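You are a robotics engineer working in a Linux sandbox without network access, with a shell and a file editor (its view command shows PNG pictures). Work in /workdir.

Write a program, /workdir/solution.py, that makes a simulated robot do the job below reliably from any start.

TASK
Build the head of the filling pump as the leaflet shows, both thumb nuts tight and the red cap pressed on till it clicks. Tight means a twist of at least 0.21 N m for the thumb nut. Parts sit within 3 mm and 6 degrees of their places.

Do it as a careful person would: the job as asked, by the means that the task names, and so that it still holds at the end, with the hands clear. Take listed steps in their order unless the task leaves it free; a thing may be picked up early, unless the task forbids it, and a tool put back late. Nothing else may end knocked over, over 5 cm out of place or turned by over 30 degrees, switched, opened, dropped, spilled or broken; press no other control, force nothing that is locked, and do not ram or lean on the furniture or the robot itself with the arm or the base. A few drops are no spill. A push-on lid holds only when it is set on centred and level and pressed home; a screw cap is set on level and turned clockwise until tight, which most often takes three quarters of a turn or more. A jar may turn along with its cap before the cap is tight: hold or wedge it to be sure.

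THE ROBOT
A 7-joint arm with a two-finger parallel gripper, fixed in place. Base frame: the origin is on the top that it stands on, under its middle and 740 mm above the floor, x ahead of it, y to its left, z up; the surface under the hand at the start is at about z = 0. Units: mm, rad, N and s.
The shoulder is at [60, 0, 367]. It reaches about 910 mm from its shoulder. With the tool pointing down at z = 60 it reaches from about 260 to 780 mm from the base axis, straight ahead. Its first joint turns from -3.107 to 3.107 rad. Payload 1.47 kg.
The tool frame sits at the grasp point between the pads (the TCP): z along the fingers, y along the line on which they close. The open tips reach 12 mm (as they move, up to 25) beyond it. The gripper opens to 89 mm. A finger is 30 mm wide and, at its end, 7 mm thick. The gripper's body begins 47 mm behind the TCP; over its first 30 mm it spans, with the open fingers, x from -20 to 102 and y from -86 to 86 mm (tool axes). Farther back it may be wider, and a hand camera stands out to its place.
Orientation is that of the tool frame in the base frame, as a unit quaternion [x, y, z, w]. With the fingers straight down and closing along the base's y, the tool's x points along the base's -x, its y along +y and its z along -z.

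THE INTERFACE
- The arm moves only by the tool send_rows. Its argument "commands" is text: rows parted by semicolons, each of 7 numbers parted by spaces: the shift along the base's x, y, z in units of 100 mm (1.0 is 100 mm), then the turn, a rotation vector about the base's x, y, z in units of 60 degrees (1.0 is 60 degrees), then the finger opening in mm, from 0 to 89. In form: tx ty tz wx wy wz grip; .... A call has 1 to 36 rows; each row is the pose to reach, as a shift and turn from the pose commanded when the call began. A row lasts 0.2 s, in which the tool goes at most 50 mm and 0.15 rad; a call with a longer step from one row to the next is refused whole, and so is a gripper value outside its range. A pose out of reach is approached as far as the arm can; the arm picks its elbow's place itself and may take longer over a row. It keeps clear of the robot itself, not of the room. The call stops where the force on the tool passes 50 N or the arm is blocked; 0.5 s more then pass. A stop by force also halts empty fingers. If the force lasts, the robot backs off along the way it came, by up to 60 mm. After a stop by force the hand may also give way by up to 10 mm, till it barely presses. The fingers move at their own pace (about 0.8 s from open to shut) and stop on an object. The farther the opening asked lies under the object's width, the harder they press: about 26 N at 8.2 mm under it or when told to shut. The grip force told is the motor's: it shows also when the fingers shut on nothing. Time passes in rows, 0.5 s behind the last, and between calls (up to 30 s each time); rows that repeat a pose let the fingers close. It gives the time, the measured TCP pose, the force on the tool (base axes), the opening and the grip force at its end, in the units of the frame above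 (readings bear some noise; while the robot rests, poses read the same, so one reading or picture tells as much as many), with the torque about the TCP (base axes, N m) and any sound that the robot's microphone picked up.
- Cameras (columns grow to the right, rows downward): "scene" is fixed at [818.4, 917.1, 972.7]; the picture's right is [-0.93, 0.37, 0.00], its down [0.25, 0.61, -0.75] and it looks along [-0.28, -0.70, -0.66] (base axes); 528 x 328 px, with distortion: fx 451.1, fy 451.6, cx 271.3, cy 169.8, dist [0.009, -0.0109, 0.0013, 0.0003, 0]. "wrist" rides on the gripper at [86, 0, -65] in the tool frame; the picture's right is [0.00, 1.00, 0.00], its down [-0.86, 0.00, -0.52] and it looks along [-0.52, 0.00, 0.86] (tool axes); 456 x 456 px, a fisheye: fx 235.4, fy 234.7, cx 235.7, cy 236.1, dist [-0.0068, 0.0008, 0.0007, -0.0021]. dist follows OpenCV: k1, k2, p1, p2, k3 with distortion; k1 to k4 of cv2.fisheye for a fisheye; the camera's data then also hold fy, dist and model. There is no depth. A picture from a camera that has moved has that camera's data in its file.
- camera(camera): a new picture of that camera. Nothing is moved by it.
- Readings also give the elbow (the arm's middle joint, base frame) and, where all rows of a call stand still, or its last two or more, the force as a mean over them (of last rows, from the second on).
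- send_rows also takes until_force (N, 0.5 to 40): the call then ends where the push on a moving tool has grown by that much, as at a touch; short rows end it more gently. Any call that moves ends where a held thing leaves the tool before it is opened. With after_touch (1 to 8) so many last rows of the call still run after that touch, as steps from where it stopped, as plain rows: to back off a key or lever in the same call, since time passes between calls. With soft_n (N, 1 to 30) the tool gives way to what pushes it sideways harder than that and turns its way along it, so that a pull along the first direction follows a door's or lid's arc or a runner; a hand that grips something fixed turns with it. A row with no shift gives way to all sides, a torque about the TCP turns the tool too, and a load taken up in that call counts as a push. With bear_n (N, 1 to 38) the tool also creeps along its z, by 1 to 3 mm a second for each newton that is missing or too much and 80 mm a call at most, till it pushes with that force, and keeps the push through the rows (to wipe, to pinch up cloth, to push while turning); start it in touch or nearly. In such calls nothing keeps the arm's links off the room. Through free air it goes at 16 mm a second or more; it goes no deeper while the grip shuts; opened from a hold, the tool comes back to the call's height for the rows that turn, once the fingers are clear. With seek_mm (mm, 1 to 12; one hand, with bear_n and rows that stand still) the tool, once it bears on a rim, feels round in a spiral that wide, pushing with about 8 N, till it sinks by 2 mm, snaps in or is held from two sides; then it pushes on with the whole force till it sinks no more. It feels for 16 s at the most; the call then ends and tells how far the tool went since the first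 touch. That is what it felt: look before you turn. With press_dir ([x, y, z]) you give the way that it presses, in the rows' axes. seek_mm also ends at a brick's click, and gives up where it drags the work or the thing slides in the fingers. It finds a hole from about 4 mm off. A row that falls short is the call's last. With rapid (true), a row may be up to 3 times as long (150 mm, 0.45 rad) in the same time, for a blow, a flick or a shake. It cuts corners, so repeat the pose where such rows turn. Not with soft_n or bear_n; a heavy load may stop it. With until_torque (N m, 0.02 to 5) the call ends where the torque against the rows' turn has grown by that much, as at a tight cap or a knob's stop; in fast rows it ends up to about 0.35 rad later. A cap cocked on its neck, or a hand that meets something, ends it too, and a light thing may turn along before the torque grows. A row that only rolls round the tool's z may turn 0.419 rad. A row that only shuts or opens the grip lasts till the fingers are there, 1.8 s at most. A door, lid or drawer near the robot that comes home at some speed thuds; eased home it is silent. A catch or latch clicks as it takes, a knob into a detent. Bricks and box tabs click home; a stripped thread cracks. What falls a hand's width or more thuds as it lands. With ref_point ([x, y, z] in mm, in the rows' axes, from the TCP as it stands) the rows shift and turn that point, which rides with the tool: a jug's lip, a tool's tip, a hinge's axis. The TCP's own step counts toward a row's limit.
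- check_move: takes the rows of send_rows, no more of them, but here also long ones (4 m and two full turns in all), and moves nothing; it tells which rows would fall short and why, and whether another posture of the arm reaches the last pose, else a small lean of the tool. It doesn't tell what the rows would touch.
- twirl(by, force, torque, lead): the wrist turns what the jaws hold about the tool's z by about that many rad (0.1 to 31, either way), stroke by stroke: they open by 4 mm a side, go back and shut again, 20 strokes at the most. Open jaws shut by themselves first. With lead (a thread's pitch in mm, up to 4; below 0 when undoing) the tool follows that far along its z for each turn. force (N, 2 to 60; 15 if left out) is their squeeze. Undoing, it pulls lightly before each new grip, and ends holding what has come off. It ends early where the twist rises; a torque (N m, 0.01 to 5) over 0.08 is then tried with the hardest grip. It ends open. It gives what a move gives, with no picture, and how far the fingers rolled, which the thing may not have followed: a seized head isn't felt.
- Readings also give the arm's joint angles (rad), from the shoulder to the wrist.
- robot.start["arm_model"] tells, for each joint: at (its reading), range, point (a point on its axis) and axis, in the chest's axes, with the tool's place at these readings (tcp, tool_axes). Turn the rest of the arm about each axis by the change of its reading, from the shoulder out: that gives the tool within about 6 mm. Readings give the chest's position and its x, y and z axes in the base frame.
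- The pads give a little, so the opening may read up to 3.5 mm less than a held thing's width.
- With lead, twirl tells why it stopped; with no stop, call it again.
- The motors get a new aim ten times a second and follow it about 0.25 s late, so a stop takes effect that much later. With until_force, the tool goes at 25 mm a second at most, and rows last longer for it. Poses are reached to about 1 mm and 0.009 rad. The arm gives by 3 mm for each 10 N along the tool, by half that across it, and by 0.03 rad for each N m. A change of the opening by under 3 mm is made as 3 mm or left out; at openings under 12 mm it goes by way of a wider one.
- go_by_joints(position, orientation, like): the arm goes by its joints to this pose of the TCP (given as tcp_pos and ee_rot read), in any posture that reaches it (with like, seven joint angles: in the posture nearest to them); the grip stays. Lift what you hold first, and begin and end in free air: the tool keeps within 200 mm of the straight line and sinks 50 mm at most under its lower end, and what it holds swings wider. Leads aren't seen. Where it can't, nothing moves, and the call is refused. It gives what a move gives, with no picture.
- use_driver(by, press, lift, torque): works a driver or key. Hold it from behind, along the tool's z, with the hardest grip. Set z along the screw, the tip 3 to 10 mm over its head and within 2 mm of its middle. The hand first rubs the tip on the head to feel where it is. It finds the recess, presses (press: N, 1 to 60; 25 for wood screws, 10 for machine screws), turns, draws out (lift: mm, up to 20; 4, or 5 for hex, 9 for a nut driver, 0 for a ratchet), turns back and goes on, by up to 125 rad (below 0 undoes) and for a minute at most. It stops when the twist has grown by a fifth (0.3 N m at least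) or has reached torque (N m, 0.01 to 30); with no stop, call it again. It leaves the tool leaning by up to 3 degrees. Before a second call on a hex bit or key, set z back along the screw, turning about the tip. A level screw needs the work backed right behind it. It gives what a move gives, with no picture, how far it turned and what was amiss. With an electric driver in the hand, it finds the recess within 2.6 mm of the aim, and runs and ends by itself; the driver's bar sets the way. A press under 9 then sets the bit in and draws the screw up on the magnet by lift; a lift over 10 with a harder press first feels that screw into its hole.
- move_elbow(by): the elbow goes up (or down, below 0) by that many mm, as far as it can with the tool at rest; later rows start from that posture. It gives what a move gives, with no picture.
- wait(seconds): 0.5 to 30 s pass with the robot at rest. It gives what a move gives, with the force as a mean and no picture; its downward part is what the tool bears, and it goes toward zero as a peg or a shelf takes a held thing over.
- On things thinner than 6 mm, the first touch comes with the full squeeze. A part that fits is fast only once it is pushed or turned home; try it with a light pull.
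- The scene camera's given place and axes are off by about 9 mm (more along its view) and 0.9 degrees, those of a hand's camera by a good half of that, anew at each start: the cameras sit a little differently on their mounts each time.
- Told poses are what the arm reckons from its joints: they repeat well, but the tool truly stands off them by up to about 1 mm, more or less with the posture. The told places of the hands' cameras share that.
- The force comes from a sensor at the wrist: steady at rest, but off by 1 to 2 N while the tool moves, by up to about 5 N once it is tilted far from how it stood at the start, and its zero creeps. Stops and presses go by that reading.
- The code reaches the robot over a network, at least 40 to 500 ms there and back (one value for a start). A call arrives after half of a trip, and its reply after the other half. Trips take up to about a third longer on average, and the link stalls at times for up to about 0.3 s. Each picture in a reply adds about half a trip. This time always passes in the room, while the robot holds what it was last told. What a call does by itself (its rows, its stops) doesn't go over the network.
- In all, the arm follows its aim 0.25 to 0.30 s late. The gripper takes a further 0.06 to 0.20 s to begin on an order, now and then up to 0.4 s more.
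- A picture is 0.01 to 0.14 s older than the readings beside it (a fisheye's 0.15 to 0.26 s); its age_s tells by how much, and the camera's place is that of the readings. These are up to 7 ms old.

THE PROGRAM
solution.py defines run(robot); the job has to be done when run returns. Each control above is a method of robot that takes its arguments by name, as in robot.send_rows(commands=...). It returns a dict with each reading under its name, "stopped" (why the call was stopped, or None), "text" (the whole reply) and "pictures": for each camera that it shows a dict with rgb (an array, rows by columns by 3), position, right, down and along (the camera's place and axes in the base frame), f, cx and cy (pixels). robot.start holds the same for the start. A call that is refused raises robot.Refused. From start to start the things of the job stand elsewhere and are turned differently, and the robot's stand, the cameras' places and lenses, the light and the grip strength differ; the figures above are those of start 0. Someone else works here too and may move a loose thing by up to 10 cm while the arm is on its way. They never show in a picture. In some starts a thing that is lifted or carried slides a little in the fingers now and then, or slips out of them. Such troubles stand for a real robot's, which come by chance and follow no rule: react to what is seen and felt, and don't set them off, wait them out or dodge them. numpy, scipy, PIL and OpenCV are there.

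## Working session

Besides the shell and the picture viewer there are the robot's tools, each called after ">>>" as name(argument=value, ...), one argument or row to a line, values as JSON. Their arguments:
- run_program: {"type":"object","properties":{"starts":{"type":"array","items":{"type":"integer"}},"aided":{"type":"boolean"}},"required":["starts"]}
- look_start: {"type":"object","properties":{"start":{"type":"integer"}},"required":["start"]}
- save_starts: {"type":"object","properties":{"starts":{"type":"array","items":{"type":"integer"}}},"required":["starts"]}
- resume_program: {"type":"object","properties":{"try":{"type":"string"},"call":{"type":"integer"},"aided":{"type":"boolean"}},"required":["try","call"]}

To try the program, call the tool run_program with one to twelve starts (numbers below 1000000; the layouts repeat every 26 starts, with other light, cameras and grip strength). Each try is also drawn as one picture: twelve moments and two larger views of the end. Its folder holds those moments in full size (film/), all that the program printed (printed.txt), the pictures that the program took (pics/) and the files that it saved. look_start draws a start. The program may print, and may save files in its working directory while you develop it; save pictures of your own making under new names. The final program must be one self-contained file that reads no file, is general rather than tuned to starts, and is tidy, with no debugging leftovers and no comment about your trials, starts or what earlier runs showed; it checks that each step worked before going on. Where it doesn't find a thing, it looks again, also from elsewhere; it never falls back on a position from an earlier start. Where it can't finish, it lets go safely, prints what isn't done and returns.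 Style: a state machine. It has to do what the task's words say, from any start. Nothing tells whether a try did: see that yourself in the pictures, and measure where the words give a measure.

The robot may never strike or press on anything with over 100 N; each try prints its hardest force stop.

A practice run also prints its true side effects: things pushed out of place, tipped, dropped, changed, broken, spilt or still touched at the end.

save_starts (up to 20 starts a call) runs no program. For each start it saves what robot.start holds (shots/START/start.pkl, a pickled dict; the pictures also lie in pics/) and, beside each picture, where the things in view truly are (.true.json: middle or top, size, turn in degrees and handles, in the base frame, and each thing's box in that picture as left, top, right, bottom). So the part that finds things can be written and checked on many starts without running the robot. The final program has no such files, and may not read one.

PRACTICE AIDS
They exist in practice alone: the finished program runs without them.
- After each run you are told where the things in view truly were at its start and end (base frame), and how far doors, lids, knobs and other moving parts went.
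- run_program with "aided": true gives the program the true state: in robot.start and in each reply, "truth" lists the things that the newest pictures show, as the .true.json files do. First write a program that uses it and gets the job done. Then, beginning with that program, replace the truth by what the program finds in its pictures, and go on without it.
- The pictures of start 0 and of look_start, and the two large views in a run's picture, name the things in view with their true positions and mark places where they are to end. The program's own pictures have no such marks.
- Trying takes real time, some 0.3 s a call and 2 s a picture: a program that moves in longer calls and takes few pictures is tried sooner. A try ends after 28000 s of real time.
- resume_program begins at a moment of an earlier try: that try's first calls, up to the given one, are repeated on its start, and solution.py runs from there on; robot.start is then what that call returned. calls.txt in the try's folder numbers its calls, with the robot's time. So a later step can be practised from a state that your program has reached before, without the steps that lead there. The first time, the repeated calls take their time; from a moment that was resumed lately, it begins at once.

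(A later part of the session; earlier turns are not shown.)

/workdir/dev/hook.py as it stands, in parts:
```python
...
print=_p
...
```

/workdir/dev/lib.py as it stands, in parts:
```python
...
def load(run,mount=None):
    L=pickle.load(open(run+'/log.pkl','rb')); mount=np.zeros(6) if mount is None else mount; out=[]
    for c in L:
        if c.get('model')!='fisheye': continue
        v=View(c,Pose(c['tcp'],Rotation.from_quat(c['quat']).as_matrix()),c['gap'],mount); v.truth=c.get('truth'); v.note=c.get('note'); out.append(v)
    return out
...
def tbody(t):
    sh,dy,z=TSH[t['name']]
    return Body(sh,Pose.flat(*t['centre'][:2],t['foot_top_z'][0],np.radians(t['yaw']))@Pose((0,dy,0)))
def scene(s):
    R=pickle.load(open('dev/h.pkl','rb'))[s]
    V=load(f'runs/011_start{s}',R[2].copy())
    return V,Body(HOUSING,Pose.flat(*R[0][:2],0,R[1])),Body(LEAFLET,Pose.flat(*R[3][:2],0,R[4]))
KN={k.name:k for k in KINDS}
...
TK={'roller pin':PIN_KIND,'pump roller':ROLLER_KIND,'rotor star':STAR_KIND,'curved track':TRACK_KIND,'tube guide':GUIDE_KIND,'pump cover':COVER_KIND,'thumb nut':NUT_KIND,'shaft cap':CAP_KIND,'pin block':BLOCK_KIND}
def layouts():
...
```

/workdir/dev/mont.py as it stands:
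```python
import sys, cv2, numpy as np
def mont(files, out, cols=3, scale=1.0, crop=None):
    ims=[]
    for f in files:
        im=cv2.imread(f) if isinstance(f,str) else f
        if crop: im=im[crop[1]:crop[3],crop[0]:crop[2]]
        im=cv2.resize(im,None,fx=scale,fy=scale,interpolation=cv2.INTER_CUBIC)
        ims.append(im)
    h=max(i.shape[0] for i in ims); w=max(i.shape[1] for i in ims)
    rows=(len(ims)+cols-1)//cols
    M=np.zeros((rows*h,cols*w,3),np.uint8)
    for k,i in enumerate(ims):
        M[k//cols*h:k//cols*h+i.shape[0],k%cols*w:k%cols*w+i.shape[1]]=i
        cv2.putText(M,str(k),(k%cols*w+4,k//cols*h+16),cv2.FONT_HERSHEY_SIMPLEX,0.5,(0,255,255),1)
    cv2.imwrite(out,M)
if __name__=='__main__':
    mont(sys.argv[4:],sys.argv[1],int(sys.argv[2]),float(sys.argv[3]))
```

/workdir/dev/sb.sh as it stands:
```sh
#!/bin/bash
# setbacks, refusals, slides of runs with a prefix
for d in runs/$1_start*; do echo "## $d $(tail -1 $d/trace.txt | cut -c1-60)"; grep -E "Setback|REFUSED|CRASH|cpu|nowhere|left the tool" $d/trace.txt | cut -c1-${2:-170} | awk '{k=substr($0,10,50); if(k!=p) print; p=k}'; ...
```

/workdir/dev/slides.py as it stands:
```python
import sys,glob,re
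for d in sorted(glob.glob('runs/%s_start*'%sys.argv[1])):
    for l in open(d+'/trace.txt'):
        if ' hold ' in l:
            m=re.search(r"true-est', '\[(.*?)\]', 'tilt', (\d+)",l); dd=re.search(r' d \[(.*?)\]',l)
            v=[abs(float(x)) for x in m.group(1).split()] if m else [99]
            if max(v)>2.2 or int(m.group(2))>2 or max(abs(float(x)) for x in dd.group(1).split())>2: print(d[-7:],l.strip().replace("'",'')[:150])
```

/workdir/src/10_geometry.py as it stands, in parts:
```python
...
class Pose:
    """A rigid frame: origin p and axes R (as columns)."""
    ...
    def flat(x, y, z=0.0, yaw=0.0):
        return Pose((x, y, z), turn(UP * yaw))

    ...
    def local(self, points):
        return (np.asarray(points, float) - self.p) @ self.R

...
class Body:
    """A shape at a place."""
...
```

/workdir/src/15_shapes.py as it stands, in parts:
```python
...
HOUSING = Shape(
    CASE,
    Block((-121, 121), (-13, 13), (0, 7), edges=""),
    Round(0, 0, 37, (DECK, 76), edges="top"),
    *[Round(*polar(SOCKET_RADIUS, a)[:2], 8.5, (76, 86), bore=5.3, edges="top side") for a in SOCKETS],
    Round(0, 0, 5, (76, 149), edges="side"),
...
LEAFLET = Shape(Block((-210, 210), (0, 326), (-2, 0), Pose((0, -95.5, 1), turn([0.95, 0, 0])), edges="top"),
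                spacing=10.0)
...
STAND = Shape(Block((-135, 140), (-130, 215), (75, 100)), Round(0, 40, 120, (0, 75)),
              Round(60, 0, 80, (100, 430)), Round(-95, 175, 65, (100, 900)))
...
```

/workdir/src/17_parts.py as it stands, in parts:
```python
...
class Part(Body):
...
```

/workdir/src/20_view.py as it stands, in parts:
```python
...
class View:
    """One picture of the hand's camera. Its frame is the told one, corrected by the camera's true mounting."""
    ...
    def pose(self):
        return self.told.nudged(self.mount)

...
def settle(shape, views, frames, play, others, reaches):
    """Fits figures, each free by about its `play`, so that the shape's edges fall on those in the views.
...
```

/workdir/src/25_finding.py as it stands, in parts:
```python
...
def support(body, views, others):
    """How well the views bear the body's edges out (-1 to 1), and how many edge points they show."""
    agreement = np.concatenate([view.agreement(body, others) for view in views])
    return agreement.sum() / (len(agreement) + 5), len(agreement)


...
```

View /workdir/start0/pics/000_scene.png

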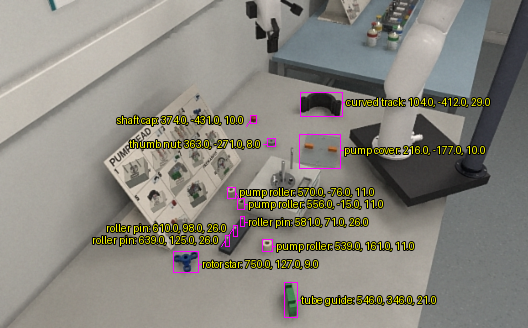

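```bash
cd /workdir; ls runs/013_start55 runs/013_start55/film | head -40; sed -n 1,110p runs/013_start56/trace.txt | cut -c1-200
```

```text
runs/013_start55:
calls.txt
film
film.png
log.pkl
pics
printed.txt
solution.py
trace.txt

runs/013_start55/film:
00_0s.png
01_73s.png
02_97s.png
03_142s.png
04_198s.png
05_247s.png
06_353s.png
07_435s.png
08_615s.png
09_942s.png
10_1115s.png
11_1254s.png
  0    0 == survey 0 tcp [418 333 380]
  2    4   pic 0
  4    6   pic 1
  6    8   pic 2
  8   10   pic 3
 10   13   pic 4
 10   13 == measure 0 tcp [127 -385 344]
 13   25   pic 5
 15   29   pic 6
 16   32    posture off [-0.01 -0.06 0.10 2.42 0.01 0.78 -0.79] [0.15 -0.05 -0.07 2.42 -0.01 0.77 -0.78]
 17   32   pic 7
 19   35   pic 8
 19   35    add pin block [590 245 8] zaxis [0.0 0.0 1.0] b 0.76
 19   35    add curved track [188 -399 29] zaxis [0.0 0.0 1.0] b 0.74
 19   35    add red cap [270 -205 10] zaxis [0.0 0.0 1.0] b 0.68
 19   35    add roller [523 -89 11] zaxis [0.0 0.0 1.0] b 0.65
 19   35    add roller [517 161 11] zaxis [0.0 0.0 1.0] b 0.63
 19   35    add roller [533 383 11] zaxis [0.0 0.0 1.0] b 0.58
 19   35    add rotor star [721 151 9] zaxis [0.0 0.0 1.0] b 0.55
 19   35    add thumb nut [255 -329 8] zaxis [0.0 0.0 1.0] b 0.53
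 19   35    add tube guide [387 160 21] zaxis [0.0 0.0 1.0] b 0.53
 19   35    add cover [342 -108 10] zaxis [0.0 0.0 1.0] b 0.48
 19   35    add thumb nut [459 -172 8] zaxis [0.0 0.0 1.0] b 0.41
 19   35    housing [463.52 31.51 0.00] -134.74 mount [2.17 2.06 0.31] [-6.2 5.6 3.0]
 19   35    loose [('pin block', '[590 245]'), ('roller pin', '[568 211]'), ('roller pin', '[590 245]'), ('roller pin', '[612 278]'), ('curved track', '[188 -399]'), ('red cap', '[270 -205]'), ('rolle
 19   35    cpu 38
 19   35 == choose 0 tcp [466 34 255]
 19   35 == approach 0 tcp [466 34 255]
 19   35    roller pin [567.6 211.1 26.0] cost 0.83 tilt 0 tips [0.0 0.0 20.0] w 10 ways 2 q [0.40 0.51 -0.01 1.91 0.01 0.72 -0.08]
 22   71   pic 9
 24   77 == grasp 0 tcp [568 210 49]
 25   77   pic 10
 25   77    follow roller pin True [0.4 -0.9 0.0] b 0.55
 29   84 == carry 0 tcp [568 210 144]
 30   84   pic 11
 30   84    hold roller pin d [-0.32 0.23 -0.00] [0.0 -0.0 0.0] b 0.41 ('true-est', '[0.0 -1.2 0.0]', 'tilt', 0)
 31   89 == insert 0 tcp [444 49 224]
 33   92   pic 12
 33   92    hold roller pin d [-1.04 0.16 -0.03] [0.0 0.0 0.0] b 0.37 ('true-est', '[2.0 -1.5 -0.5]', 'tilt', 0)
 37   98    send_rows until=6 soft_=2 [444.8 50.2 127.8] F [1.5 0.3 3.7] T [0.020 -0.080 0.010] gap 9.9 23.9    
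 38   99    send_rows until=6 soft_=2 [444.7 50.1 125.2] F [2.8 0.4 0.4] T [0.070 -0.100 0.010] gap 9.9 23.7    
 39  100    send_rows until=6 soft_=2 [444.8 50.0 121.8] F [2.7 0.5 0.2] T [0.050 -0.090 0.000] gap 9.9 23.8    
 40  101    send_rows until=6 soft_=2 [444.7 50.2 119.1] F [2.7 0.7 0.5] T [0.040 -0.100 0.010] gap 9.9 23.9    
 40  101 == release 0 tcp [445 50 119]
 40  101    ended off goal (housing axes) roller pin [-0.87 0.90 0.14] ang 0.4 toolx [0.0 -1.0 -0.0]
 42  105 == verify 0 tcp [443 50 204]
 43  105   pic 13
 43  105 == choose 1 tcp [443 50 204]
 43  105 == approach 1 tcp [443 50 204]
 43  105    roller pin [590.4 242.8 26.0] cost 0.82 tilt 0 tips [0.0 0.0 20.0] w 10 ways 2 q [0.44 0.61 -0.01 1.75 0.01 0.79 -0.04]
 46  112   pic 14
 48  119 == grasp 1 tcp [590 243 49]
 49  119   pic 15
 49  119    follow roller pin True [0.1 -0.5 0.0] b 0.60
 53  126 == carry 1 tcp [591 242 144]
 54  126   pic 16
 54  126    hold roller pin d [-0.86 0.37 -0.01] [-0.1 -0.0 0.0] b 0.34 ('true-est', '[1.3 0.2 -1.1]', 'tilt', 0)
 56  131 == insert 1 tcp [456 5 226]
 58  134   pic 17
 58  134    hold roller pin d [-0.99 0.24 -0.03] [0.1 0.0 0.0] b 0.50 ('true-est', '[2.1 0.4 -1.3]', 'tilt', 0)
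 62  139    send_rows until=6 soft_=2 [455.2 3.8 129.9] F [0.3 0.0 0.7] T [0.020 0.010 0.010] gap 9.9 24.2 stopped in row 6:    
 63  141    send_rows until=6 soft_=2 [455.4 3.7 129.9] F [0.0 -0.2 1.0] T [0.010 0.040 0.010] gap 9.9 24.4 stopped in row 3:    
 68  147    send_rows until=6 soft_=2 [456.6 4.7 128.6] F [-0.9 1.8 4.3] T [0.120 0.050 0.010] gap 9.9 24.0    
 69  148    send_rows until=6 soft_=2 [456.2 5.3 128.3] F [-1.5 2.7 6.0] T [0.150 0.090 0.000] gap 9.9 23.9    
 70  149    send_rows until=6 soft_=2 [456.2 5.4 128.2] F [-1.4 3.3 6.7] T [0.170 0.090 0.000] gap 9.9 23.5    
 71  151    send_rows until=6 soft_=2 [456.2 5.9 120.1] F [0.2 5.5 1.1] T [0.250 -0.040 -0.010] gap 9.9 23.8    
 71  151 == release 1 tcp [456 6 120]
 71  151    ended off goal (housing axes) roller pin [-1.34 -1.71 -0.04] ang 0.5 toolx [0.9 0.5 -0.0]
 73  155 == verify 1 tcp [456 3 204]
 74  155   pic 18
 74  155 == choose 2 tcp [456 3 204]
 74  155 == approach 2 tcp [456 3 204]
 74  155    roller pin [612.5 276.2 26.0] cost 0.78 tilt 0 tips [0.0 0.0 20.0] w 10 ways 2 q [0.47 0.71 -0.01 1.57 0.01 0.86 -0.01]
 77  162   pic 19
 79  168 == grasp 2 tcp [612 275 49]
 80  168   pic 20
 80  168    follow roller pin True [0.4 -0.6 0.0] b 0.60
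 84  175 == carry 2 tcp [612 274 144]
 85  175   pic 21
 85  175    hold roller pin d [0.01 0.38 -0.00] [-0.1 0.0 0.0] b 0.44 ('true-est', '[0.3 -0.5 0.4]', 'tilt', 1)
 86  179 == insert 2 tcp [488 39 224]
 88  181   pic 22
 88  181    hold roller pin d [0.17 0.28 0.00] [0.0 -0.0 -0.0] b 0.38 ('true-est', '[0.6 -0.4 0.5]', 'tilt', 0)
 92  188    send_rows until=6 soft_=2 [487.5 38.5 125.6] F [0.3 -0.4 -0.3] T [0.050 0.040 0.010] gap 9.9 24.1    
 93  190    send_rows until=6 soft_=2 [487.6 38.2 122.7] F [0.4 0.0 -0.4] T [0.000 0.100 -0.010] gap 9.9 24.1    
 94  191    send_rows until=6 soft_=2 [487.3 38.3 119.0] F [0.3 0.1 0.4] T [-0.010 0.040 0.000] gap 9.9 23.5    
 94  191 == release 2 tcp [487 38 119]
 94  191    ended off goal (housing axes) roller pin [0.67 -0.12 -0.11] ang 0.6 toolx [-0.9 0.5 -0.0]
 96  195 == verify 2 tcp [487 38 205]
 97  195   pic 23
 97  195 == choose 3 tcp [487 38 205]
 97  195 == approach 3 tcp [487 38 205]
 97  195    roller [532.5 381.5 11.0] cost 0.91 tilt 0 tips [-0.0 6.5 4.5] w 26 ways 2 q [0.68 0.73 -0.00 1.59 0.00 0.82 -0.11]
100  205   pic 24
100  205    follow roller True [2.1 -0.6 0.0] b 0.78
102  212 == grasp 3 tcp [540 386 30]
103  212   pic 25
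103  212    follow roller True [0.3 -0.1 0.0] b 0.38
107  218 == carry 3 tcp [539 385 124]
108  218   pic 26
108  218    hold roller d [-0.16 0.52 0.00] [0.0 -0.0 0.0] b 0.27 ('true-est', '[1.3 -0.5 -0.7]', 'tilt', 0)
109  223 == insert 3 tcp [440 54 210]
111  225   pic 27
111  225    hold roller d [-0.45 0.12 -0.02] [0.0 -0.0 -0.0] b 0.26 ('true-est', '[1.3 -1.3 -0.1]', 'tilt', 0)
115  230    send_rows until=6 soft_=2 [438.9 53.6 145.2] F [0.2 0.1 -0.1] T [0.010 0.030 0.000] gap 26.0 22.1    
116  233    send_rows until=6 soft_=2 [439.5 54.5 119.0] F [1.1 -0.2 -0.1] T [0.020 0.090 0.000] gap 26.0 21.4    
117  235    send_rows until=6 soft_=2 [439.7 54.5 115.6] F [0.7 -0.4 0.1] T [0.060 0.070 0.000] gap 26.0 22.1    
117  235 == release 3 tcp [440 54 116]
117  235    ended off goal (housing axes) roller [-0.64 0.33 -0.40] ang 0.4 toolx [-0.0 -1.0 0.0]
119  239 == verify 3 tcp [439 54 205]
```

```bash
cd /workdir; grep -vE "pic |== (choose|verify|grasp|carry)" runs/013_start56/trace.txt | sed -n 118,230p | cut -c1-175
```

```text
210  422    posture off [-0.54 0.04 -0.03 2.47 0.01 0.63 2.22] [-0.28 0.04 -0.30 2.47 0.02 0.64 2.21]
212  424    follow curved track True [1.1 -0.0 0.0] b 0.83
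215  430    follow curved track True [-0.2 0.3 0.0] b 0.75
220  437    hold curved track d [-1.42 0.93 0.02] [-0.0 -0.2 -2.2] b 0.76 ('true-est', '[1.6 0.2 -0.9]', 'tilt', 0)
223  446    posture off [0.77 0.01 -0.78 2.29 0.01 0.84 -0.77] [0.10 0.01 -0.10 2.29 0.00 0.83 -0.76]
223  446 == insert 7 tcp [499 -2 242]
225  447    hold curved track d [1.71 0.79 6.87] [-0.2 -0.3 -2.7] b 0.74 ('true-est', '[0.8 -0.7 -0.5]', 'tilt', 0)
229  452    send_rows until=6 soft_=2 [494.9 -4.0 217.0] F [0.5 -0.9 -1.7] T [-0.050 0.130 0.050] gap 16.4 23.4    
230  453    send_rows until=6 soft_=2 [495.2 -3.8 216.6] F [0.3 -1.0 -0.8] T [-0.080 0.210 0.060] gap 16.4 23.0    
231  460    send_rows until=6 soft_=2 [495.1 -4.3 141.1] F [-0.3 -0.7 -2.3] T [-0.130 -0.010 0.010] gap 16.4 23.3    
232  461    send_rows until=6 soft_=2 [495.2 -4.5 139.7] F [-0.2 -1.2 -2.0] T [-0.080 0.000 0.020] gap 16.4 22.9    
232  461 == release 7 tcp [495 -4 140]
232  461    ended off goal (housing axes) curved track [0.08 0.24 0.23] ang 0.5 toolx [-1.0 0.1 0.0]
235  465    cpu 33
235  465 == approach 8 tcp [495 -4 205]
235  465    tube guide [385.3 158.8 21.0] cost 2.07 tilt 10 tips [-0.0 3.3 25.6] w 70 ways 2 q [0.56 0.12 -0.05 2.50 -0.17 0.66 -0.55]
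237  500    posture off [0.57 0.03 -0.05 2.49 -0.16 0.76 -0.57] [0.35 0.04 0.16 2.48 -0.17 0.77 -0.56]
239  502    follow tube guide True [1.9 0.9 0.0] b 0.68
242  508    follow tube guide True [0.6 -0.4 0.0] b 0.68
247  514    hold tube guide d [-0.17 1.17 0.05] [-0.2 -0.1 -0.8] b 0.62 ('true-est', '[2.2 -1.2 0.2]', 'tilt', 0)
248  518 == insert 8 tcp [412 81 224]
250  521    hold tube guide d [-0.28 -0.12 0.07] [0.0 -0.0 0.2] b 0.63 ('true-est', '[2.4 -0.4 -0.9]', 'tilt', 0)
254  527    send_rows until=6 soft_=2 [413.7 80.5 120.5] F [1.7 -1.7 3.1] T [-0.140 0.100 0.070] gap 70.0 22.2    
255  528    send_rows until=6 soft_=2 [413.6 80.7 118.2] F [3.2 0.3 0.5] T [0.030 -0.020 0.070] gap 70.0 22.0    
256  529    send_rows until=6 soft_=2 [413.7 80.4 116.5] F [2.8 -1.2 0.7] T [0.010 -0.020 0.100] gap 70.0 22.0    
257  531    send_rows until=6 soft_=2 [413.6 80.5 114.0] F [3.0 -1.3 0.7] T [-0.010 -0.010 0.090] gap 70.0 21.4    
257  531 == release 8 tcp [414 80 114]
257  531    ended off goal (housing axes) tube guide [-0.65 1.29 -0.05] ang 0.2 toolx [-0.0 -1.0 -0.2]
260  535 == approach 9 tcp [412 80 205]
260  535    cover [339.2 -108.1 10.0] cost 0.95 tilt 0 tips [0.0 41.0 8.0] w 12 ways 2 q [-0.54 -0.13 0.04 2.90 0.01 0.38 1.78]
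264  546    follow cover True [2.4 1.1 -0.0] b 0.68
267  553    follow cover True [-0.4 0.5 0.0] b 0.78
272  559    hold cover d [-0.12 0.54 -0.06] [-0.1 -0.0 -0.7] b 0.69 ('true-est', '[1.6 0.2 -0.1]', 'tilt', 0)
274  570 == insert 9 tcp [434 61 212]
276  571    hold cover d [-0.42 0.35 0.02] [-0.1 0.0 -0.4] b 0.53 ('true-est', '[1.2 -0.5 0.1]', 'tilt', 0)
280  577    send_rows until=6 soft_=2 [434.1 61.4 178.6] F [0.7 -0.3 -1.2] T [0.040 0.080 0.030] gap 12.0 20.8    
281  579    send_rows until=6 soft_=2 [434.1 61.2 163.6] F [0.5 -0.6 -1.4] T [0.110 0.120 0.000] gap 12.0 21.0    
282  581    send_rows until=6 soft_=2 [434.4 61.4 160.3] F [1.5 -1.4 -1.0] T [0.100 0.090 0.080] gap 12.0 21.1    
282  581 == release 9 tcp [434 61 160]
282  581    ended off goal (housing axes) cover [-0.37 0.27 0.12] ang 0.3 toolx [-0.0 -1.0 -0.0]
285  584 == approach 10 tcp [434 62 210]
285  584    thumb nut [253.7 -328.0 8.0] cost 1.39 tilt 0 tips [-0.0 3.5 4.0] w 28.5 ways 2 q [-1.05 0.15 0.01 2.56 -0.00 0.43 0.01]
287  593    posture off [-0.63 -0.05 0.20 2.54 0.01 0.65 -1.09] [-0.48 -0.05 0.04 2.54 0.00 0.65 -1.09]
288  595    posture off [-1.32 0.01 0.28 2.55 -0.00 0.59 0.01] [-0.78 0.01 -0.26 2.55 0.01 0.59 0.00]
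290  597    follow thumb nut True [-0.4 0.0 0.0] b 0.62
293  603    follow thumb nut True [-0.2 -0.5 0.0] b 0.57
298  610    hold thumb nut d [0.17 0.12 -0.01] [0.0 -0.0 -0.0] b 0.72 ('true-est', '[-1.0 -0.8 0.8]', 'tilt', 0)
301  617 == insert 10 tcp [513 80 208]
303  619    hold thumb nut d [-0.58 0.46 -0.02] [0.0 -0.0 0.0] b 0.66 ('true-est', '[-0.3 -0.8 0.4]', 'tilt', 0)
307  625    send_rows until=6 soft_=2 [514.2 80.0 174.1] F [0.1 -1.1 -0.5] T [0.000 0.010 -0.010] gap 28.8 23.0    
308  626    send_rows until=6 soft_=2 [514.2 80.1 173.0] F [0.6 -1.0 -0.6] T [0.040 0.080 -0.010] gap 28.8 22.9    
309  627    send_rows until=6 soft_=2 [513.9 80.2 171.8] F [0.4 -0.8 -0.7] T [0.090 0.060 -0.010] gap 28.8 22.8    
310  628    send_rows until=6 soft_=2 [514.3 79.7 169.9] F [0.6 -1.2 0.0] T [0.040 0.040 -0.020] gap 28.8 22.9 stopped in row 3:    
311  629    send_rows until=6 soft_=2 [514.3 79.7 169.9] F [0.6 -0.8 0.0] T [0.060 0.040 -0.030] gap 28.8 23.1    
311  629 == release 10 tcp [514 80 170]
311  629    ended off goal (housing axes) thumb nut [-0.10 0.38 8.01] ang 0.4 toolx [-0.9 0.5 0.0]
314  633 == tighten 10 tcp [514 80 220]
321  705    twirl by=31 lead=1.25 torqu=0.3 [509.6 78.3 166.2] F [0.3 -0.3 -0.1] T [0.050 0.050 -0.010] gap 44.0 0.2    18.675
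322  766    twirl by=31 lead=1.25 torqu=0.3 [509.2 78.7 163.7] F [0.3 -0.6 -0.2] T [0.100 0.030 -0.010] gap 44.0 0.0    15.708
323  827    twirl by=31 lead=1.25 torqu=0.3 [510.6 79.0 162.2] F [0.6 -0.4 -0.2] T [0.050 0.080 -0.020] gap 43.5 0.1 the twist at the wrist rose to the torque asked for   7.20
325  829 == approach 11 tcp [511 79 212]
325  829    thumb nut [457.6 -170.8 8.0] cost 1.40 tilt 0 tips [-0.0 3.5 4.0] w 28.5 ways 2 q [-0.38 0.27 -0.03 2.38 0.01 0.49 0.62]
328  842    posture off [-0.67 0.02 0.26 2.31 -0.01 0.80 0.64] [-0.52 0.02 0.11 2.32 0.00 0.80 0.63]
330  843    follow thumb nut True [0.6 -1.4 0.0] b 0.58
333  850    follow thumb nut True [-0.2 -0.2 0.0] b 0.61
338  856    hold thumb nut d [0.08 0.02 -0.02] [0.0 -0.0 0.0] b 0.60 ('true-est', '[-0.5 -0.5 -0.3]', 'tilt', 0)
340  860 == insert 11 tcp [420 -16 209]
342  861    hold thumb nut d [-0.81 0.36 -0.03] [0.0 -0.0 0.0] b 0.74 ('true-est', '[-0.1 -0.4 0.1]', 'tilt', 0)
346  867    send_rows until=6 soft_=2 [421.4 -16.2 178.0] F [-1.2 0.7 4.1] T [0.030 0.220 -0.010] gap 28.8 23.1    
347  869    send_rows until=6 soft_=2 [421.5 -16.2 172.7] F [0.3 -0.3 -0.7] T [0.060 0.090 -0.020] gap 28.8 22.6    
348  870    send_rows until=6 soft_=2 [421.2 -16.2 171.9] F [-1.3 -0.2 3.2] T [0.050 0.140 0.000] gap 28.8 22.5    
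349  871    send_rows until=6 soft_=2 [421.2 -16.2 171.5] F [-2.6 -0.3 6.9] T [0.060 0.210 -0.010] gap 28.8 22.1    
350  872    send_rows until=6 soft_=2 [421.0 -16.2 168.8] F [-1.9 0.3 3.4] T [0.070 0.150 -0.030] gap 28.0 21.4    
350  872 == release 11 tcp [421 -16 169]
350  872    ended off goal (housing axes) thumb nut [0.22 0.08 5.94] ang 0.2 toolx [-0.5 0.9 -0.0]
353  876 == tighten 11 tcp [422 -16 217]
360  948    twirl by=31 lead=1.25 torqu=0.3 [417.1 -14.9 166.5] F [0.9 -0.6 -0.2] T [0.100 0.130 -0.020] gap 42.4 0.1    18.151
361 1008    twirl by=31 lead=1.25 torqu=0.3 [417.0 -14.8 164.1] F [0.6 -0.3 0.1] T [0.050 0.090 -0.020] gap 42.4 0.0    15.708
362 1072    twirl by=31 lead=1.25 torqu=0.3 [416.3 -15.1 162.1] F [0.6 -0.3 -0.1] T [0.040 0.090 -0.010] gap 42.8 0.0 the twist at the wrist rose to the torque asked for   5.5
364 1074 == approach 12 tcp [416 -15 212]
364 1074    red cap [268.9 -205.4 10.0] cost 2.00 tilt 0 tips [0.0 0.0 4.5] w 22 ways 2 q [-0.78 -0.10 -0.00 2.88 -0.00 0.36 0.01]
367 1086    follow red cap True [0.3 0.8 0.0] b 0.86
370 1092    follow red cap True [-0.3 0.2 0.0] b 0.55
375 1098    hold red cap d [-0.45 0.03 -0.00] [0.0 0.0 0.0] b 0.33 ('true-est', '[0.0 -1.0 0.1]', 'tilt', 0)
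377 1104 == insert 12 tcp [464 32 210]
379 1106    hold red cap d [0.28 0.09 0.02] [0.0 0.0 0.0] b 0.26 ('true-est', '[0.4 -0.7 -0.2]', 'tilt', 1)
383 1112    send_rows until=6 soft_=2 [464.0 32.2 175.9] F [-0.4 -0.2 1.0] T [0.020 0.060 -0.010] gap 21.6 21.4    
383 1112 == press 12 tcp [464 32 176]
383 1112    ended off goal (housing axes) red cap [-0.30 0.29 10.09] ang 0.1 toolx [-0.3 1.0 -0.0]
384 1116    send_rows until=30 [463.9 31.9 161.4] F [-8.7 -1.1 19.5] T [0.000 0.230 0.000] gap 21.6 21.6  snap  
384 1116 == release 12 tcp [464 32 161]
384 1116    ended off goal (housing axes) red cap [0.01 0.52 -4.41] ang 0.3 toolx [-0.3 1.0 0.0]
387 1120 == finish 13 tcp [464 32 203]
389 1122 The pump head is built.
```

```bash
cd /workdir; cat runs/013_start56/printed.txt | cut -c1-600 | head; tail -5 runs/013_start56/calls.txt | cut -c1-400; grep -n twirl runs/013_start56/calls.txt | cut -c1-500 | head -4; python dev/slides.py 013 2>/dev/null | head -40
```

```text
389 1122 The pump head is built. | real 1691 cpu 174 | setbacks 1
385 1118.4 s send_rows
386 1120.4 s send_rows
387 1120.6 s camera
388 1122.3 s send_rows
389 1122.5 s camera
321:321 704.6 s twirl
322:322 765.8 s twirl
323:323 827.2 s twirl
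360:360 947.8 s twirl
start52 178  378    hold roller d [10.73 0.07 -9.63] [0.0 34.9 0.0] b 0.33 (true-est, [-8.4 1.2 9.3], tilt, 0)
start52 179  378    hold roller d [0.32 0.03 0.01] [0.0 0.0 0.0] b 0.35 (true-est, [-8.7 1.2 9.3], tilt, 0)
start52 180  378    hold roller d [0.05 -0.00 -0.00] [0.0 0.0 0.0] b 0.33 (true-est, [-8.7 1.2 9.3], tilt, 0)
start53 194  343    hold rotor star d [-0.04 -0.36 -0.04] [-0.0 -0.0 0.2] b 0.48 (true-est, [9.0 -6.0 5.6], tilt, 0)
start53 198  350    hold rotor star d [0.57 -0.05 0.01] [0.1 -0.0 -0.1] b 0.45 (true-est, [8.8 -5.6 5.0], tilt, 0)
start53 243  437    hold tube guide d [-0.63 -0.72 0.04] [-0.1 -0.1 0.4] b 0.54 (true-est, [2.5 -0.1 -0.1], tilt, 1)
start54 88  147    hold roller pin d [0.13 0.35 0.01] [-0.1 -0.0 0.0] b 0.12 (true-est, [1.3 -0.1 9.7], tilt, 11)
start54 89  147    hold roller pin d [0.43 0.17 0.01] [-0.0 -0.0 -0.0] b 0.16 (true-est, [0.9 -0.3 9.7], tilt, 11)
start54 90  147    hold roller pin d [0.37 0.06 0.01] [-0.0 -0.0 -0.0] b 0.14 (true-est, [0.5 -0.3 9.6], tilt, 11)
start54 91  147    hold roller pin d [0.11 0.01 0.00] [-0.0 0.0 -0.0] b 0.13 (true-est, [0.4 -0.3 9.6], tilt, 11)
start54 92  147    hold roller pin d [0.30 0.03 0.01] [-0.0 -0.0 0.0] b 0.15 (true-est, [0.1 -0.3 9.6], tilt, 11)
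start55 82  180    hold roller pin d [0.09 0.01 0.01] [0.0 0.0 0.0] b 0.41 (true-est, [2.5 0.1 -0.6], tilt, 0)
start56 180  366    hold rotor star d [0.28 0.32 -0.01] [-0.0 -0.0 -0.1] b 0.73 (true-est, [-9.8 5.3 0.8], tilt, 0)
start56 196  397    hold rotor star d [-0.43 0.22 -0.05] [-0.0 -0.1 -0.1] b 0.74 (true-est, [-8.5 5.2 -0.4], tilt, 0)
start56 200  403    hold rotor star d [0.36 -0.26 -0.02] [0.0 -0.0 -0.4] b 0.68 (true-est, [-9.3 5.3 0.2], tilt, 0)
start56 225  447    hold curved track d [1.71 0.79 6.87] [-0.2 -0.3 -2.7] b 0.74 (true-est, [0.8 -0.7 -0.5], tilt, 0)
start56 250  521    hold tube guide d [-0.28 -0.12 0.07] [0.0 -0.0 0.2] b 0.63 (true-est, [2.4 -0.4 -0.9], tilt, 0)
start57 88  168    hold roller pin d [-0.58 0.37 -0.01] [-0.0 0.0 0.0] b 0.48 (true-est, [2.5 -0.5 0.1], tilt, 0)
start57 187  342    hold rotor star d [-0.06 0.06 -0.05] [0.1 -0.0 -0.1] b 0.61 (true-est, [9.4 5.9 4.9], tilt, 0)
start57 191  347    hold rotor star d [0.77 -0.04 0.02] [0.1 0.0 -0.1] b 0.49 (true-est, [8.6 6.1 5.3], tilt, 0)
start58 199  383    hold curved track d [-2.01 -0.74 -0.13] [0.2 -0.1 1.4] b 0.72 (true-est, [0.7 0.4 -0.6], tilt, 1)
start58 226  456    hold tube guide d [-0.78 0.00 -0.09] [0.1 0.1 0.2] b 0.54 (true-est, [1.7 0.2 0.1], tilt, 25)
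start58 228  456    hold tube guide d [-0.21 0.10 -0.05] [0.0 0.1 -0.0] b 0.54 (true-est, [1.4 1.3 -0.3], tilt, 25)
start58 230  456    hold tube guide d [0.04 0.01 -0.04] [0.0 0.1 -0.0] b 0.54 (true-est, [1.4 1.3 -0.3], tilt, 25)
start58 232  456    hold tube guide d [0.04 -0.00 -0.03] [0.0 0.0 0.0] b 0.55 (true-est, [1.3 1.3 -0.3], tilt, 25)
start58 234  456    hold tube guide d [0.02 -0.00 -0.02] [0.0 0.0 0.0] b 0.55 (true-est, [1.3 1.3 -0.3], tilt, 25)
start66 168  317    hold rotor star d [0.17 0.71 -0.02] [-0.1 -0.0 0.6] b 0.73 (true-est, [-8.2 -6.6 -0.3], tilt, 0)
start66 171  321    hold rotor star d [0.32 0.17 -0.01] [0.0 -0.0 -0.4] b 0.67 (true-est, [-8.8 -6.4 -0.7], tilt, 0)
start66 219  421    hold tube guide d [-0.43 0.32 0.08] [-0.0 -0.1 -0.0] b 0.49 (true-est, [1.5 -0.8 -0.6], tilt, 24)
start66 221  421    hold tube guide d [-0.02 0.05 0.06] [-0.1 -0.1 -0.2] b 0.48 (true-est, [1.5 -0.8 -0.7], tilt, 24)
start66 223  421    hold tube guide d [-0.04 0.02 0.04] [-0.1 -0.1 -0.1] b 0.45 (true-est, [1.5 -0.8 -0.7], tilt, 24)
start66 225  421    hold tube guide d [-0.02 0.01 0.03] [-0.0 -0.0 -0.1] b 0.48 (true-est, [1.5 -0.8 -0.7], tilt, 24)
start66 227  421    hold tube guide d [-0.02 0.00 0.02] [-0.0 -0.0 -0.0] b 0.48 (true-est, [1.6 -0.9 -0.7], tilt, 24)
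start67 79  190    hold roller pin d [-0.56 -0.30 -0.03] [-0.0 0.0 0.0] b 0.39 (true-est, [2.7 0.2 -0.4], tilt, 0)
start72 190  337    hold rotor star d [-0.33 -0.19 0.01] [0.0 -0.0 -0.0] b 0.72 (true-est, [-9.6 -6.1 0.3], tilt, 1)
start72 193  341    hold rotor star d [0.54 -0.07 -0.00] [0.0 -0.1 0.1] b 0.64 (true-est, [-9.5 -6.3 0.3], tilt, 0)
start72 240  438    hold tube guide d [-0.40 0.93 -0.05] [0.1 -0.1 0.5] b 0.50 (true-est, [2.6 0.3 -1.5], tilt, 39)
start72 242  438    hold tube guide d [0.02 0.18 -0.01] [-0.1 -0.0 -0.1] b 0.51 (true-est, [2.6 0.1 -1.5], tilt, 39)
start72 244  438    hold tube guide d [0.04 0.02 -0.02] [-0.1 -0.0 0.0] b 0.53 (true-est, [2.5 0.1 -1.5], tilt, 39)
start72 246  438    hold tube guide d [-0.00 0.00 -0.03] [-0.0 -0.1 -0.1] b 0.52 (true-est, [2.5 0.1 -1.4], tilt, 39)
```

```bash
cd /workdir; dev/sb.sh 013 150 | head -120
```

```text
## runs/013_start52 180  378 Not done: roller not fitted; rotor star not fitted;
 19   32    cpu 38
116  216    cpu 9
142  267 Setback: no way to take the roller
142  267    cpu 141
153  323 Setback: the roller has gone
178  378 Setback: nowhere to put the roller
## runs/013_start53 351  815 Not done: thumb nut not fitted; red cap not fitted
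 21   34    cpu 38
232  408    cpu 12
260  466 Setback: things are not where they were
285  501    cpu 13
291  529   REFUSED go_by_joints it found no way there; nothing moved
291  529 Setback: it found no way there; nothing moved
291  529    cpu 37
327  766    cpu 32
341  815   REFUSED go_by_joints it found no way there; nothing moved
341  815 Setback: it found no way there; nothing moved
343  815   REFUSED go_by_joints it found no way there; nothing moved
343  815 Setback: it found no way there; nothing moved
345  815   REFUSED go_by_joints it found no way there; nothing moved
345  815 Setback: it found no way there; nothing moved
347  815   REFUSED go_by_joints it found no way there; nothing moved
347  815 Setback: it found no way there; nothing moved
349  815   REFUSED go_by_joints it found no way there; nothing moved
349  815 Setback: it found no way there; nothing moved
351  815   REFUSED go_by_joints it found no way there; nothing moved
351  815 Setback: it found no way there; nothing moved
## runs/013_start54  92  147 Not done: roller pin not fitted; roller pin not fit
 18   29    cpu 39
 87  147 Setback: the roller pin does not go in
 88  147 Setback: no clear way
## runs/013_start55 388 1253 The pump head is built.
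 20   41    cpu 37
119  249    cpu 10
268  549    cpu 30
276  599 Setback: the hand did not get to the part: 
317  855    cpu 26
324  900 Setback: the hand did not get to the part: 
327  910    cpu 31
## runs/013_start56 389 1122 The pump head is built.
 19   35    cpu 38
120  239    cpu 12
144  292    cpu 10
181  369    go_by_joints  [650.6 90.6 194.1] F [0.0 -0.1 -0.6] T [-0.010 0.000 0.000] gap 13.6 0.0 the held thing left the tool; the commanded pose is
182  370 Setback: the rotor star slipped out
235  465    cpu 33
## runs/013_start57 215  524 Not done: curved track not fitted; tube guide not f
 19   33    cpu 38
126  230    cpu 9
200  361 Setback: no way to take the curved track
200  361    cpu 601
203  394 Setback: no way to take the curved track
203  394    cpu 580
206  427 Setback: no way to take the curved track
206  427    cpu 551
209  459    cpu 8
209  459 Setback: no way to take the curved track
209  459    cpu 385
212  491 Setback: no way to take the curved track
212  491    cpu 412
215  524 Setback: no way to take the curved track
215  524    cpu 441
## runs/013_start58 235  456 Not done: tube guide not fitted; cover not fitted; 
 19   33    cpu 39
 19   33    cpu 18
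114  226    cpu 13
138  276    cpu 10
213  408    cpu 49
225  456   REFUSED go_by_joints it found no way there; nothing moved
225  456 Setback: it found no way there; nothing moved
227  456   REFUSED go_by_joints it found no way there; nothing moved
227  456 Setback: it found no way there; nothing moved
229  456   REFUSED go_by_joints it found no way there; nothing moved
229  456 Setback: it found no way there; nothing moved
231  456   REFUSED go_by_joints it found no way there; nothing moved
231  456 Setback: it found no way there; nothing moved
233  456   REFUSED go_by_joints it found no way there; nothing moved
233  456 Setback: it found no way there; nothing moved
235  456   REFUSED go_by_joints it found no way there; nothing moved
235  456 Setback: it found no way there; nothing moved
## runs/013_start60 203  430 Not done: roller not fitted; rotor star not fitted;
 19   33    cpu 38
140  262    cpu 8
148  287 Setback: the roller has gone
151  291    cpu 9
159  317 Setback: the roller has gone
162  321    cpu 9
170  347 Setback: the roller has gone
173  351    cpu 9
181  375 Setback: the roller has gone
184  379    cpu 8
192  403 Setback: the roller has gone
195  406    cpu 8
203  430 Setback: the roller has gone
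## runs/013_start66 228  421 Not done: tube guide not fitted; cover not fitted; 
 19   34    cpu 37
 19   34    cpu 15
134  257    cpu 8
205  379    cpu 21
218  421   REFUSED go_by_joints it found no way there; nothing moved
218  421 Setback: it found no way there; nothing moved
220  421   REFUSED go_by_joints it found no way there; nothing moved
220  421 Setback: it found no way there; nothing moved
222  421   REFUSED go_by_joints it found no way there; nothing moved
222  421 Setback: it found no way there; nothing moved
224  421   REFUSED go_by_joints it found no way there; nothing moved
224  421 Setback: it found no way there; nothing moved
226  421   REFUSED go_by_joints it found no way there; nothing moved
226  421 Setback: it found no way there; nothing moved
228  421   REFUSED go_by_joints it found no way there; nothing moved
228  421 Setback: it found no way there; nothing moved
## runs/013_start67 203  576 Not done: curved track not fitted; tube guide not f
 19   41    cpu 37
119  272 Setback: things are not where they were
188  414 Setback: no way to take the curved track
188  414    cpu 24
191  443 Setback: no way to take the curved track
191  443    cpu 31
194  477 Setback: no way to take the curved track
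```

```bash
cd /workdir; python - <<'E'
exec(open('dev/lib.py').read())
D=layouts()
print(sorted(D))
import pickle,json
for s in range(26):
    T=json.load(open(glob.glob(f'shots/{s}/pics/*scene.true.json')[0])) if glob.glob(f'shots/{s}/pics/*scene.true.json') else None
    if s==0: print(type(T), str(T)[:700])
E
ls shots/0 shots/0/pics
```

```text
[0, 1, 2, 3, 4, 5, 6, 7, 8, 9, 10, 11, 14, 15, 20, 24]
<class 'dict'> {'time_s': 0.0, 'things': [{'name': 'roller pin', 'centre': [639.0, 125.0, 26.0], 'size': [10.0, 10.0, 44.0], 'yaw': -137.0, 'tilt': 0, 'foot_top_z': [4.0, 48.0], 'box': [225, 235, 229, 246]}, {'name': 'pump roller', 'centre': [570.0, -76.0, 11.0], 'size': [26.0, 26.0, 22.0], 'yaw': 112.0, 'tilt': 0, 'foot_top_z': [0.0, 22.0], 'box': [227, 187, 235, 198]}, {'name': 'roller pin', 'centre': [610.0, 98.0, 26.0], 'size': [10.0, 10.0, 44.0], 'yaw': -137.0, 'tilt': 0, 'foot_top_z': [4.0, 48.0], 'box': [233, 225, 237, 236]}, {'name': 'pump roller', 'centre': [539.0, 161.0, 11.0], 'size': [26.0, 26.0, 22.0], 'yaw': 110.0, 'tilt': 0, 'foot_top_z': [0.0, 22.0], 'box': [262, 239, 272, 251]}, {'name': '
shots/0:
pics
start.pkl

shots/0/pics:
000_scene.json
000_scene.png
000_scene.true.json
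000_wrist.json
000_wrist.png
000_wrist.true.json
```

```bash
cd /workdir; cat > dev/t20.py <<'E'
# collect in-hand pictures with truth into a small pickle
exec(open('dev/lib.py').read())
out=[]
for run in sorted(glob.glob('runs/01[23]_start*')):
    L=[c for c in pickle.load(open(run+'/log.pkl','rb')) if c.get('model')=='fisheye']
    prev=None
    for i,c in enumerate(L):
        n=c['note']
        if n['state'] in('grasp','carry','insert','verify','tighten','approach') and (n['state']!=prev or n['state']=='approach'):
            out.append((run[5:],i,c))
        prev=n['state']
print(len(out)); import collections; print(collections.Counter(c['note']['state'] for _,_,c in out))
pickle.dump(out,open('dev/pics013.pkl','wb'))
E
OMP_NUM_THREADS=1 python dev/t20.py; ls -la dev/pics013.pkl; df -h . | tail -1; grep -h -B3 -A8 "slipped out" runs/01[23]*/trace.txt | cut -c1-170
```

```text
622
Counter({'approach': 131, 'carry': 130, 'grasp': 127, 'insert': 120, 'verify': 107, 'tighten': 7})
-rw-r--r-- 1 agent agent 391967779 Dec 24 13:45 dev/pics013.pkl
/dev/vda        252G  2.8G   79G   4% /
312  564    go_by_joints {} [213.4 191.8 127.9] F [0.0 0.2 0.1] gap 18.5 0.1 the held thing left the tool; the commanded pose is now the measured one   
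312  564    posture off [1.45 -0.59 -0.70 2.99 -0.58 0.72 -1.05] [1.53 -0.35 -0.82 3.01 -0.62 0.46 -1.04]
312  564 == lose 10 tcp [213 192 128]
313  566 Setback: the thumb nut slipped out
313  566 == seek 10 tcp [213 191 201]
316  573   pic 67
316  573    add thumb nut [221 185 8] zaxis [0.0 0.0 1.0] b 0.71
316  573 == choose 10 tcp [176 227 203]
316  573    cpu 15
316  573 == approach 10 tcp [176 227 203]
316  573    thumb nut [221.4 184.7 8.0] cost 2.16 tilt 0 tips [-0.0 9.5 8.0] w 28.5 ways 2 q [1.33 -0.31 -0.57 3.02 -0.42 0.42 -1.18]
319  597   pic 68
--
180  366    hold rotor star d [0.28 0.32 -0.01] [-0.0 -0.0 -0.1] b 0.73 ('true-est', '[-9.8 5.3 0.8]', 'tilt', 0)
181  369    go_by_joints  [650.6 90.6 194.1] F [0.0 -0.1 -0.6] T [-0.010 0.000 0.000] gap 13.6 0.0 the held thing left the tool; the commanded pose is now the  thud  
181  369 == lose 6 tcp [651 91 194]
182  370 Setback: the rotor star slipped out
182  370 == seek 6 tcp [651 90 201]
185  374   pic 42
185  374    add rotor star [637 89 9] zaxis [0.0 0.0 1.0] b 0.85
185  374 == choose 6 tcp [579 78 203]
185  374 == approach 6 tcp [579 78 203]
185  374    rotor star [648.3 89.2 9.0] cost 1.99 tilt 0 tips [-0.0 -11.5 10.0] w 24 ways 2 q [0.16 0.68 -0.01 1.67 0.01 0.79 0.60]
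188  384   pic 43
188  384    follow rotor star True [-0.3 0.3 -0.0] b 0.75
```

```bash
cd /workdir; python - <<'E'
import re
s=open('dev/lib.py').read()
s+='''
def mkview(c):
    v=View(c,Pose(c['tcp'],Rotation.from_quat(c['quat']).as_matrix()),c['gap'],c['note']['mount']); v.truth=c.get('truth'); v.note=c['note']; return v
def bodies_of(n):
    H=Body(HOUSING,Pose(*n['housing']))
    return [Body(STAND),H]+[Body(LEAFLET,Pose(*p)) for p in n['fixed'][3:]]+[Part(KN[k],Pose(*p)) for k,p in n['loose']+n['fitted']]
TN={v.name:k for k,v in TK.items()}
def true_middle(v,kind,near,reach=25):
    ts=[t for t in v.truth or [] if t['name']==TN[kind.name]]
    if not ts: return None
    ps=[tbody(t).pose(kind.shape.middle) if t['tilt']<5 else np.array(t['centre']) for t in ts]
    p=min(ps,key=lambda p:np.linalg.norm(p-near))
    return p if np.linalg.norm(p-near)<reach else None
'''
open('dev/lib.py','w').write(s)
E
cat > dev/t21.py <<'E'
exec(open('dev/lib.py').read())
P=pickle.load(open('dev/pics013.pkl','rb'))
import collections
def fit(kind,hold,view,others,play):
    def moved(f): return Pose(hold.p+[f[0],f[1],f[2]],hold.R)@Pose.flat(0,0,0,f[3])
    f=settle(kind.shape,[view],lambda f,_:(view.tool@moved(f),view.pose),play,others,(4,3,2,1.5,1.5))
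    return moved(f)
E=collections.defaultdict(list)
for run,i,c in P:
    n=c['note']
    if n['state'] not in('carry','insert') or not n['hold']: continue
    v=mkview(c); kind=KN[n['kind']]; hold=Pose(*n['hold']); others=bodies_of(n)
    t=true_middle(v,kind,v.tool(hold(kind.shape.middle)))
    if t is None: continue
    tl=v.tool.local(t)
    e0=tl-hold(kind.shape.middle)
    if np.abs(e0).max()>4: continue
    h=fit(kind,hold,v,others,(1.5,0.3,0.15,0.03)); e1=tl-h(kind.shape.middle)
    E[kind.name,n['state']].append([*e0,*e1,support(Body(kind.shape,v.tool@h),[v],others)[0]])
for k in sorted(E):
    a=np.array(E[k]); print(k,len(a),'prior',a[:,:3].mean(0),a[:,:3].std(0),'fit',a[:,3:6].mean(0),a[:,3:6].std(0),'sup %.2f %.2f'%(a[:,6].min(),a[:,6].mean()))
E
OMP_NUM_THREADS=1 timeout 500 python dev/t21.py
```

```text
('cover', 'carry') 4 prior [ 1.2   0.33 -0.01] [0.84 0.8  0.48] fit [1.2  0.12 0.02] [0.83 0.66 0.47] sup 0.54 0.71
('cover', 'insert') 4 prior [0.56 0.02 0.1 ] [0.42 0.57 0.3 ] fit [0.81 0.1  0.1 ] [0.46 0.51 0.31] sup 0.38 0.50
('curved track', 'carry') 8 prior [0.02 0.15 0.54] [0.88 0.48 0.88] fit [0.79 0.05 0.52] [0.67 0.48 0.88] sup 0.69 0.73
('curved track', 'insert') 7 prior [ 0.82 -0.08  0.41] [0.43 0.72 0.43] fit [ 0.76 -0.09  0.36] [0.5  0.62 0.4 ] sup 0.66 0.72
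('red cap', 'carry') 3 prior [ 0.32  0.08 -0.13] [0.87 0.7  0.17] fit [ 0.48 -0.11 -0.13] [0.7  0.59 0.17] sup 0.44 0.51
('red cap', 'insert') 3 prior [ 0.82  0.18 -0.1 ] [0.53 0.49 0.14] fit [ 0.7   0.03 -0.11] [0.58 0.46 0.15] sup 0.40 0.48
('roller', 'carry') 35 prior [ 0.77 -0.26 -0.01] [1.03 0.73 0.5 ] fit [ 0.62 -0.28 -0.01] [0.99 0.63 0.5 ] sup 0.18 0.56
('roller', 'insert') 34 prior [0.52 0.13 0.14] [0.94 0.73 0.46] fit [0.47 0.07 0.14] [0.92 0.65 0.46] sup 0.21 0.49
('roller pin', 'carry') 39 prior [ 0.76 -0.12 -0.11] [0.94 0.59 0.46] fit [ 0.86 -0.2  -0.11] [1.12 0.56 0.45] sup 0.25 0.44
('roller pin', 'insert') 38 prior [ 0.78 -0.08 -0.14] [1.09 0.67 0.44] fit [ 0.82 -0.15 -0.14] [1.02 0.65 0.44] sup 0.12 0.45
('rotor star', 'carry') 4 prior [ 0.5  -0.63 -0.1 ] [0.53 1.05 0.27] fit [ 0.68 -0.34 -0.04] [0.11 0.82 0.27] sup 0.68 0.74
('rotor star', 'insert') 4 prior [ 1.    0.15 -0.05] [0.44 0.85 0.41] fit [ 1.37  0.   -0.01] [0.88 0.74 0.4 ] sup 0.65 0.67
('thumb nut', 'carry') 8 prior [ 0.14 -0.04 -0.12] [0.75 0.59 0.55] fit [ 0.24 -0.26 -0.1 ] [0.73 0.47 0.55] sup 0.37 0.54
('thumb nut', 'insert') 7 prior [ 0.04  0.03 -0.06] [0.97 0.43 0.39] fit [ 0.61 -0.14 -0.04] [0.75 0.43 0.39] sup 0.43 0.59
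('tube guide', 'carry') 8 prior [ 0.96 -0.15  0.26] [0.92 0.43 0.39] fit [ 1.05 -0.33  0.22] [1.32 0.47 0.38] sup 0.45 0.58
('tube guide', 'insert') 4 prior [1.68 0.14 0.4 ] [0.77 0.59 0.54] fit [ 1.27 -0.29  0.36] [0.8  0.27 0.55] sup 0.49 0.56
```

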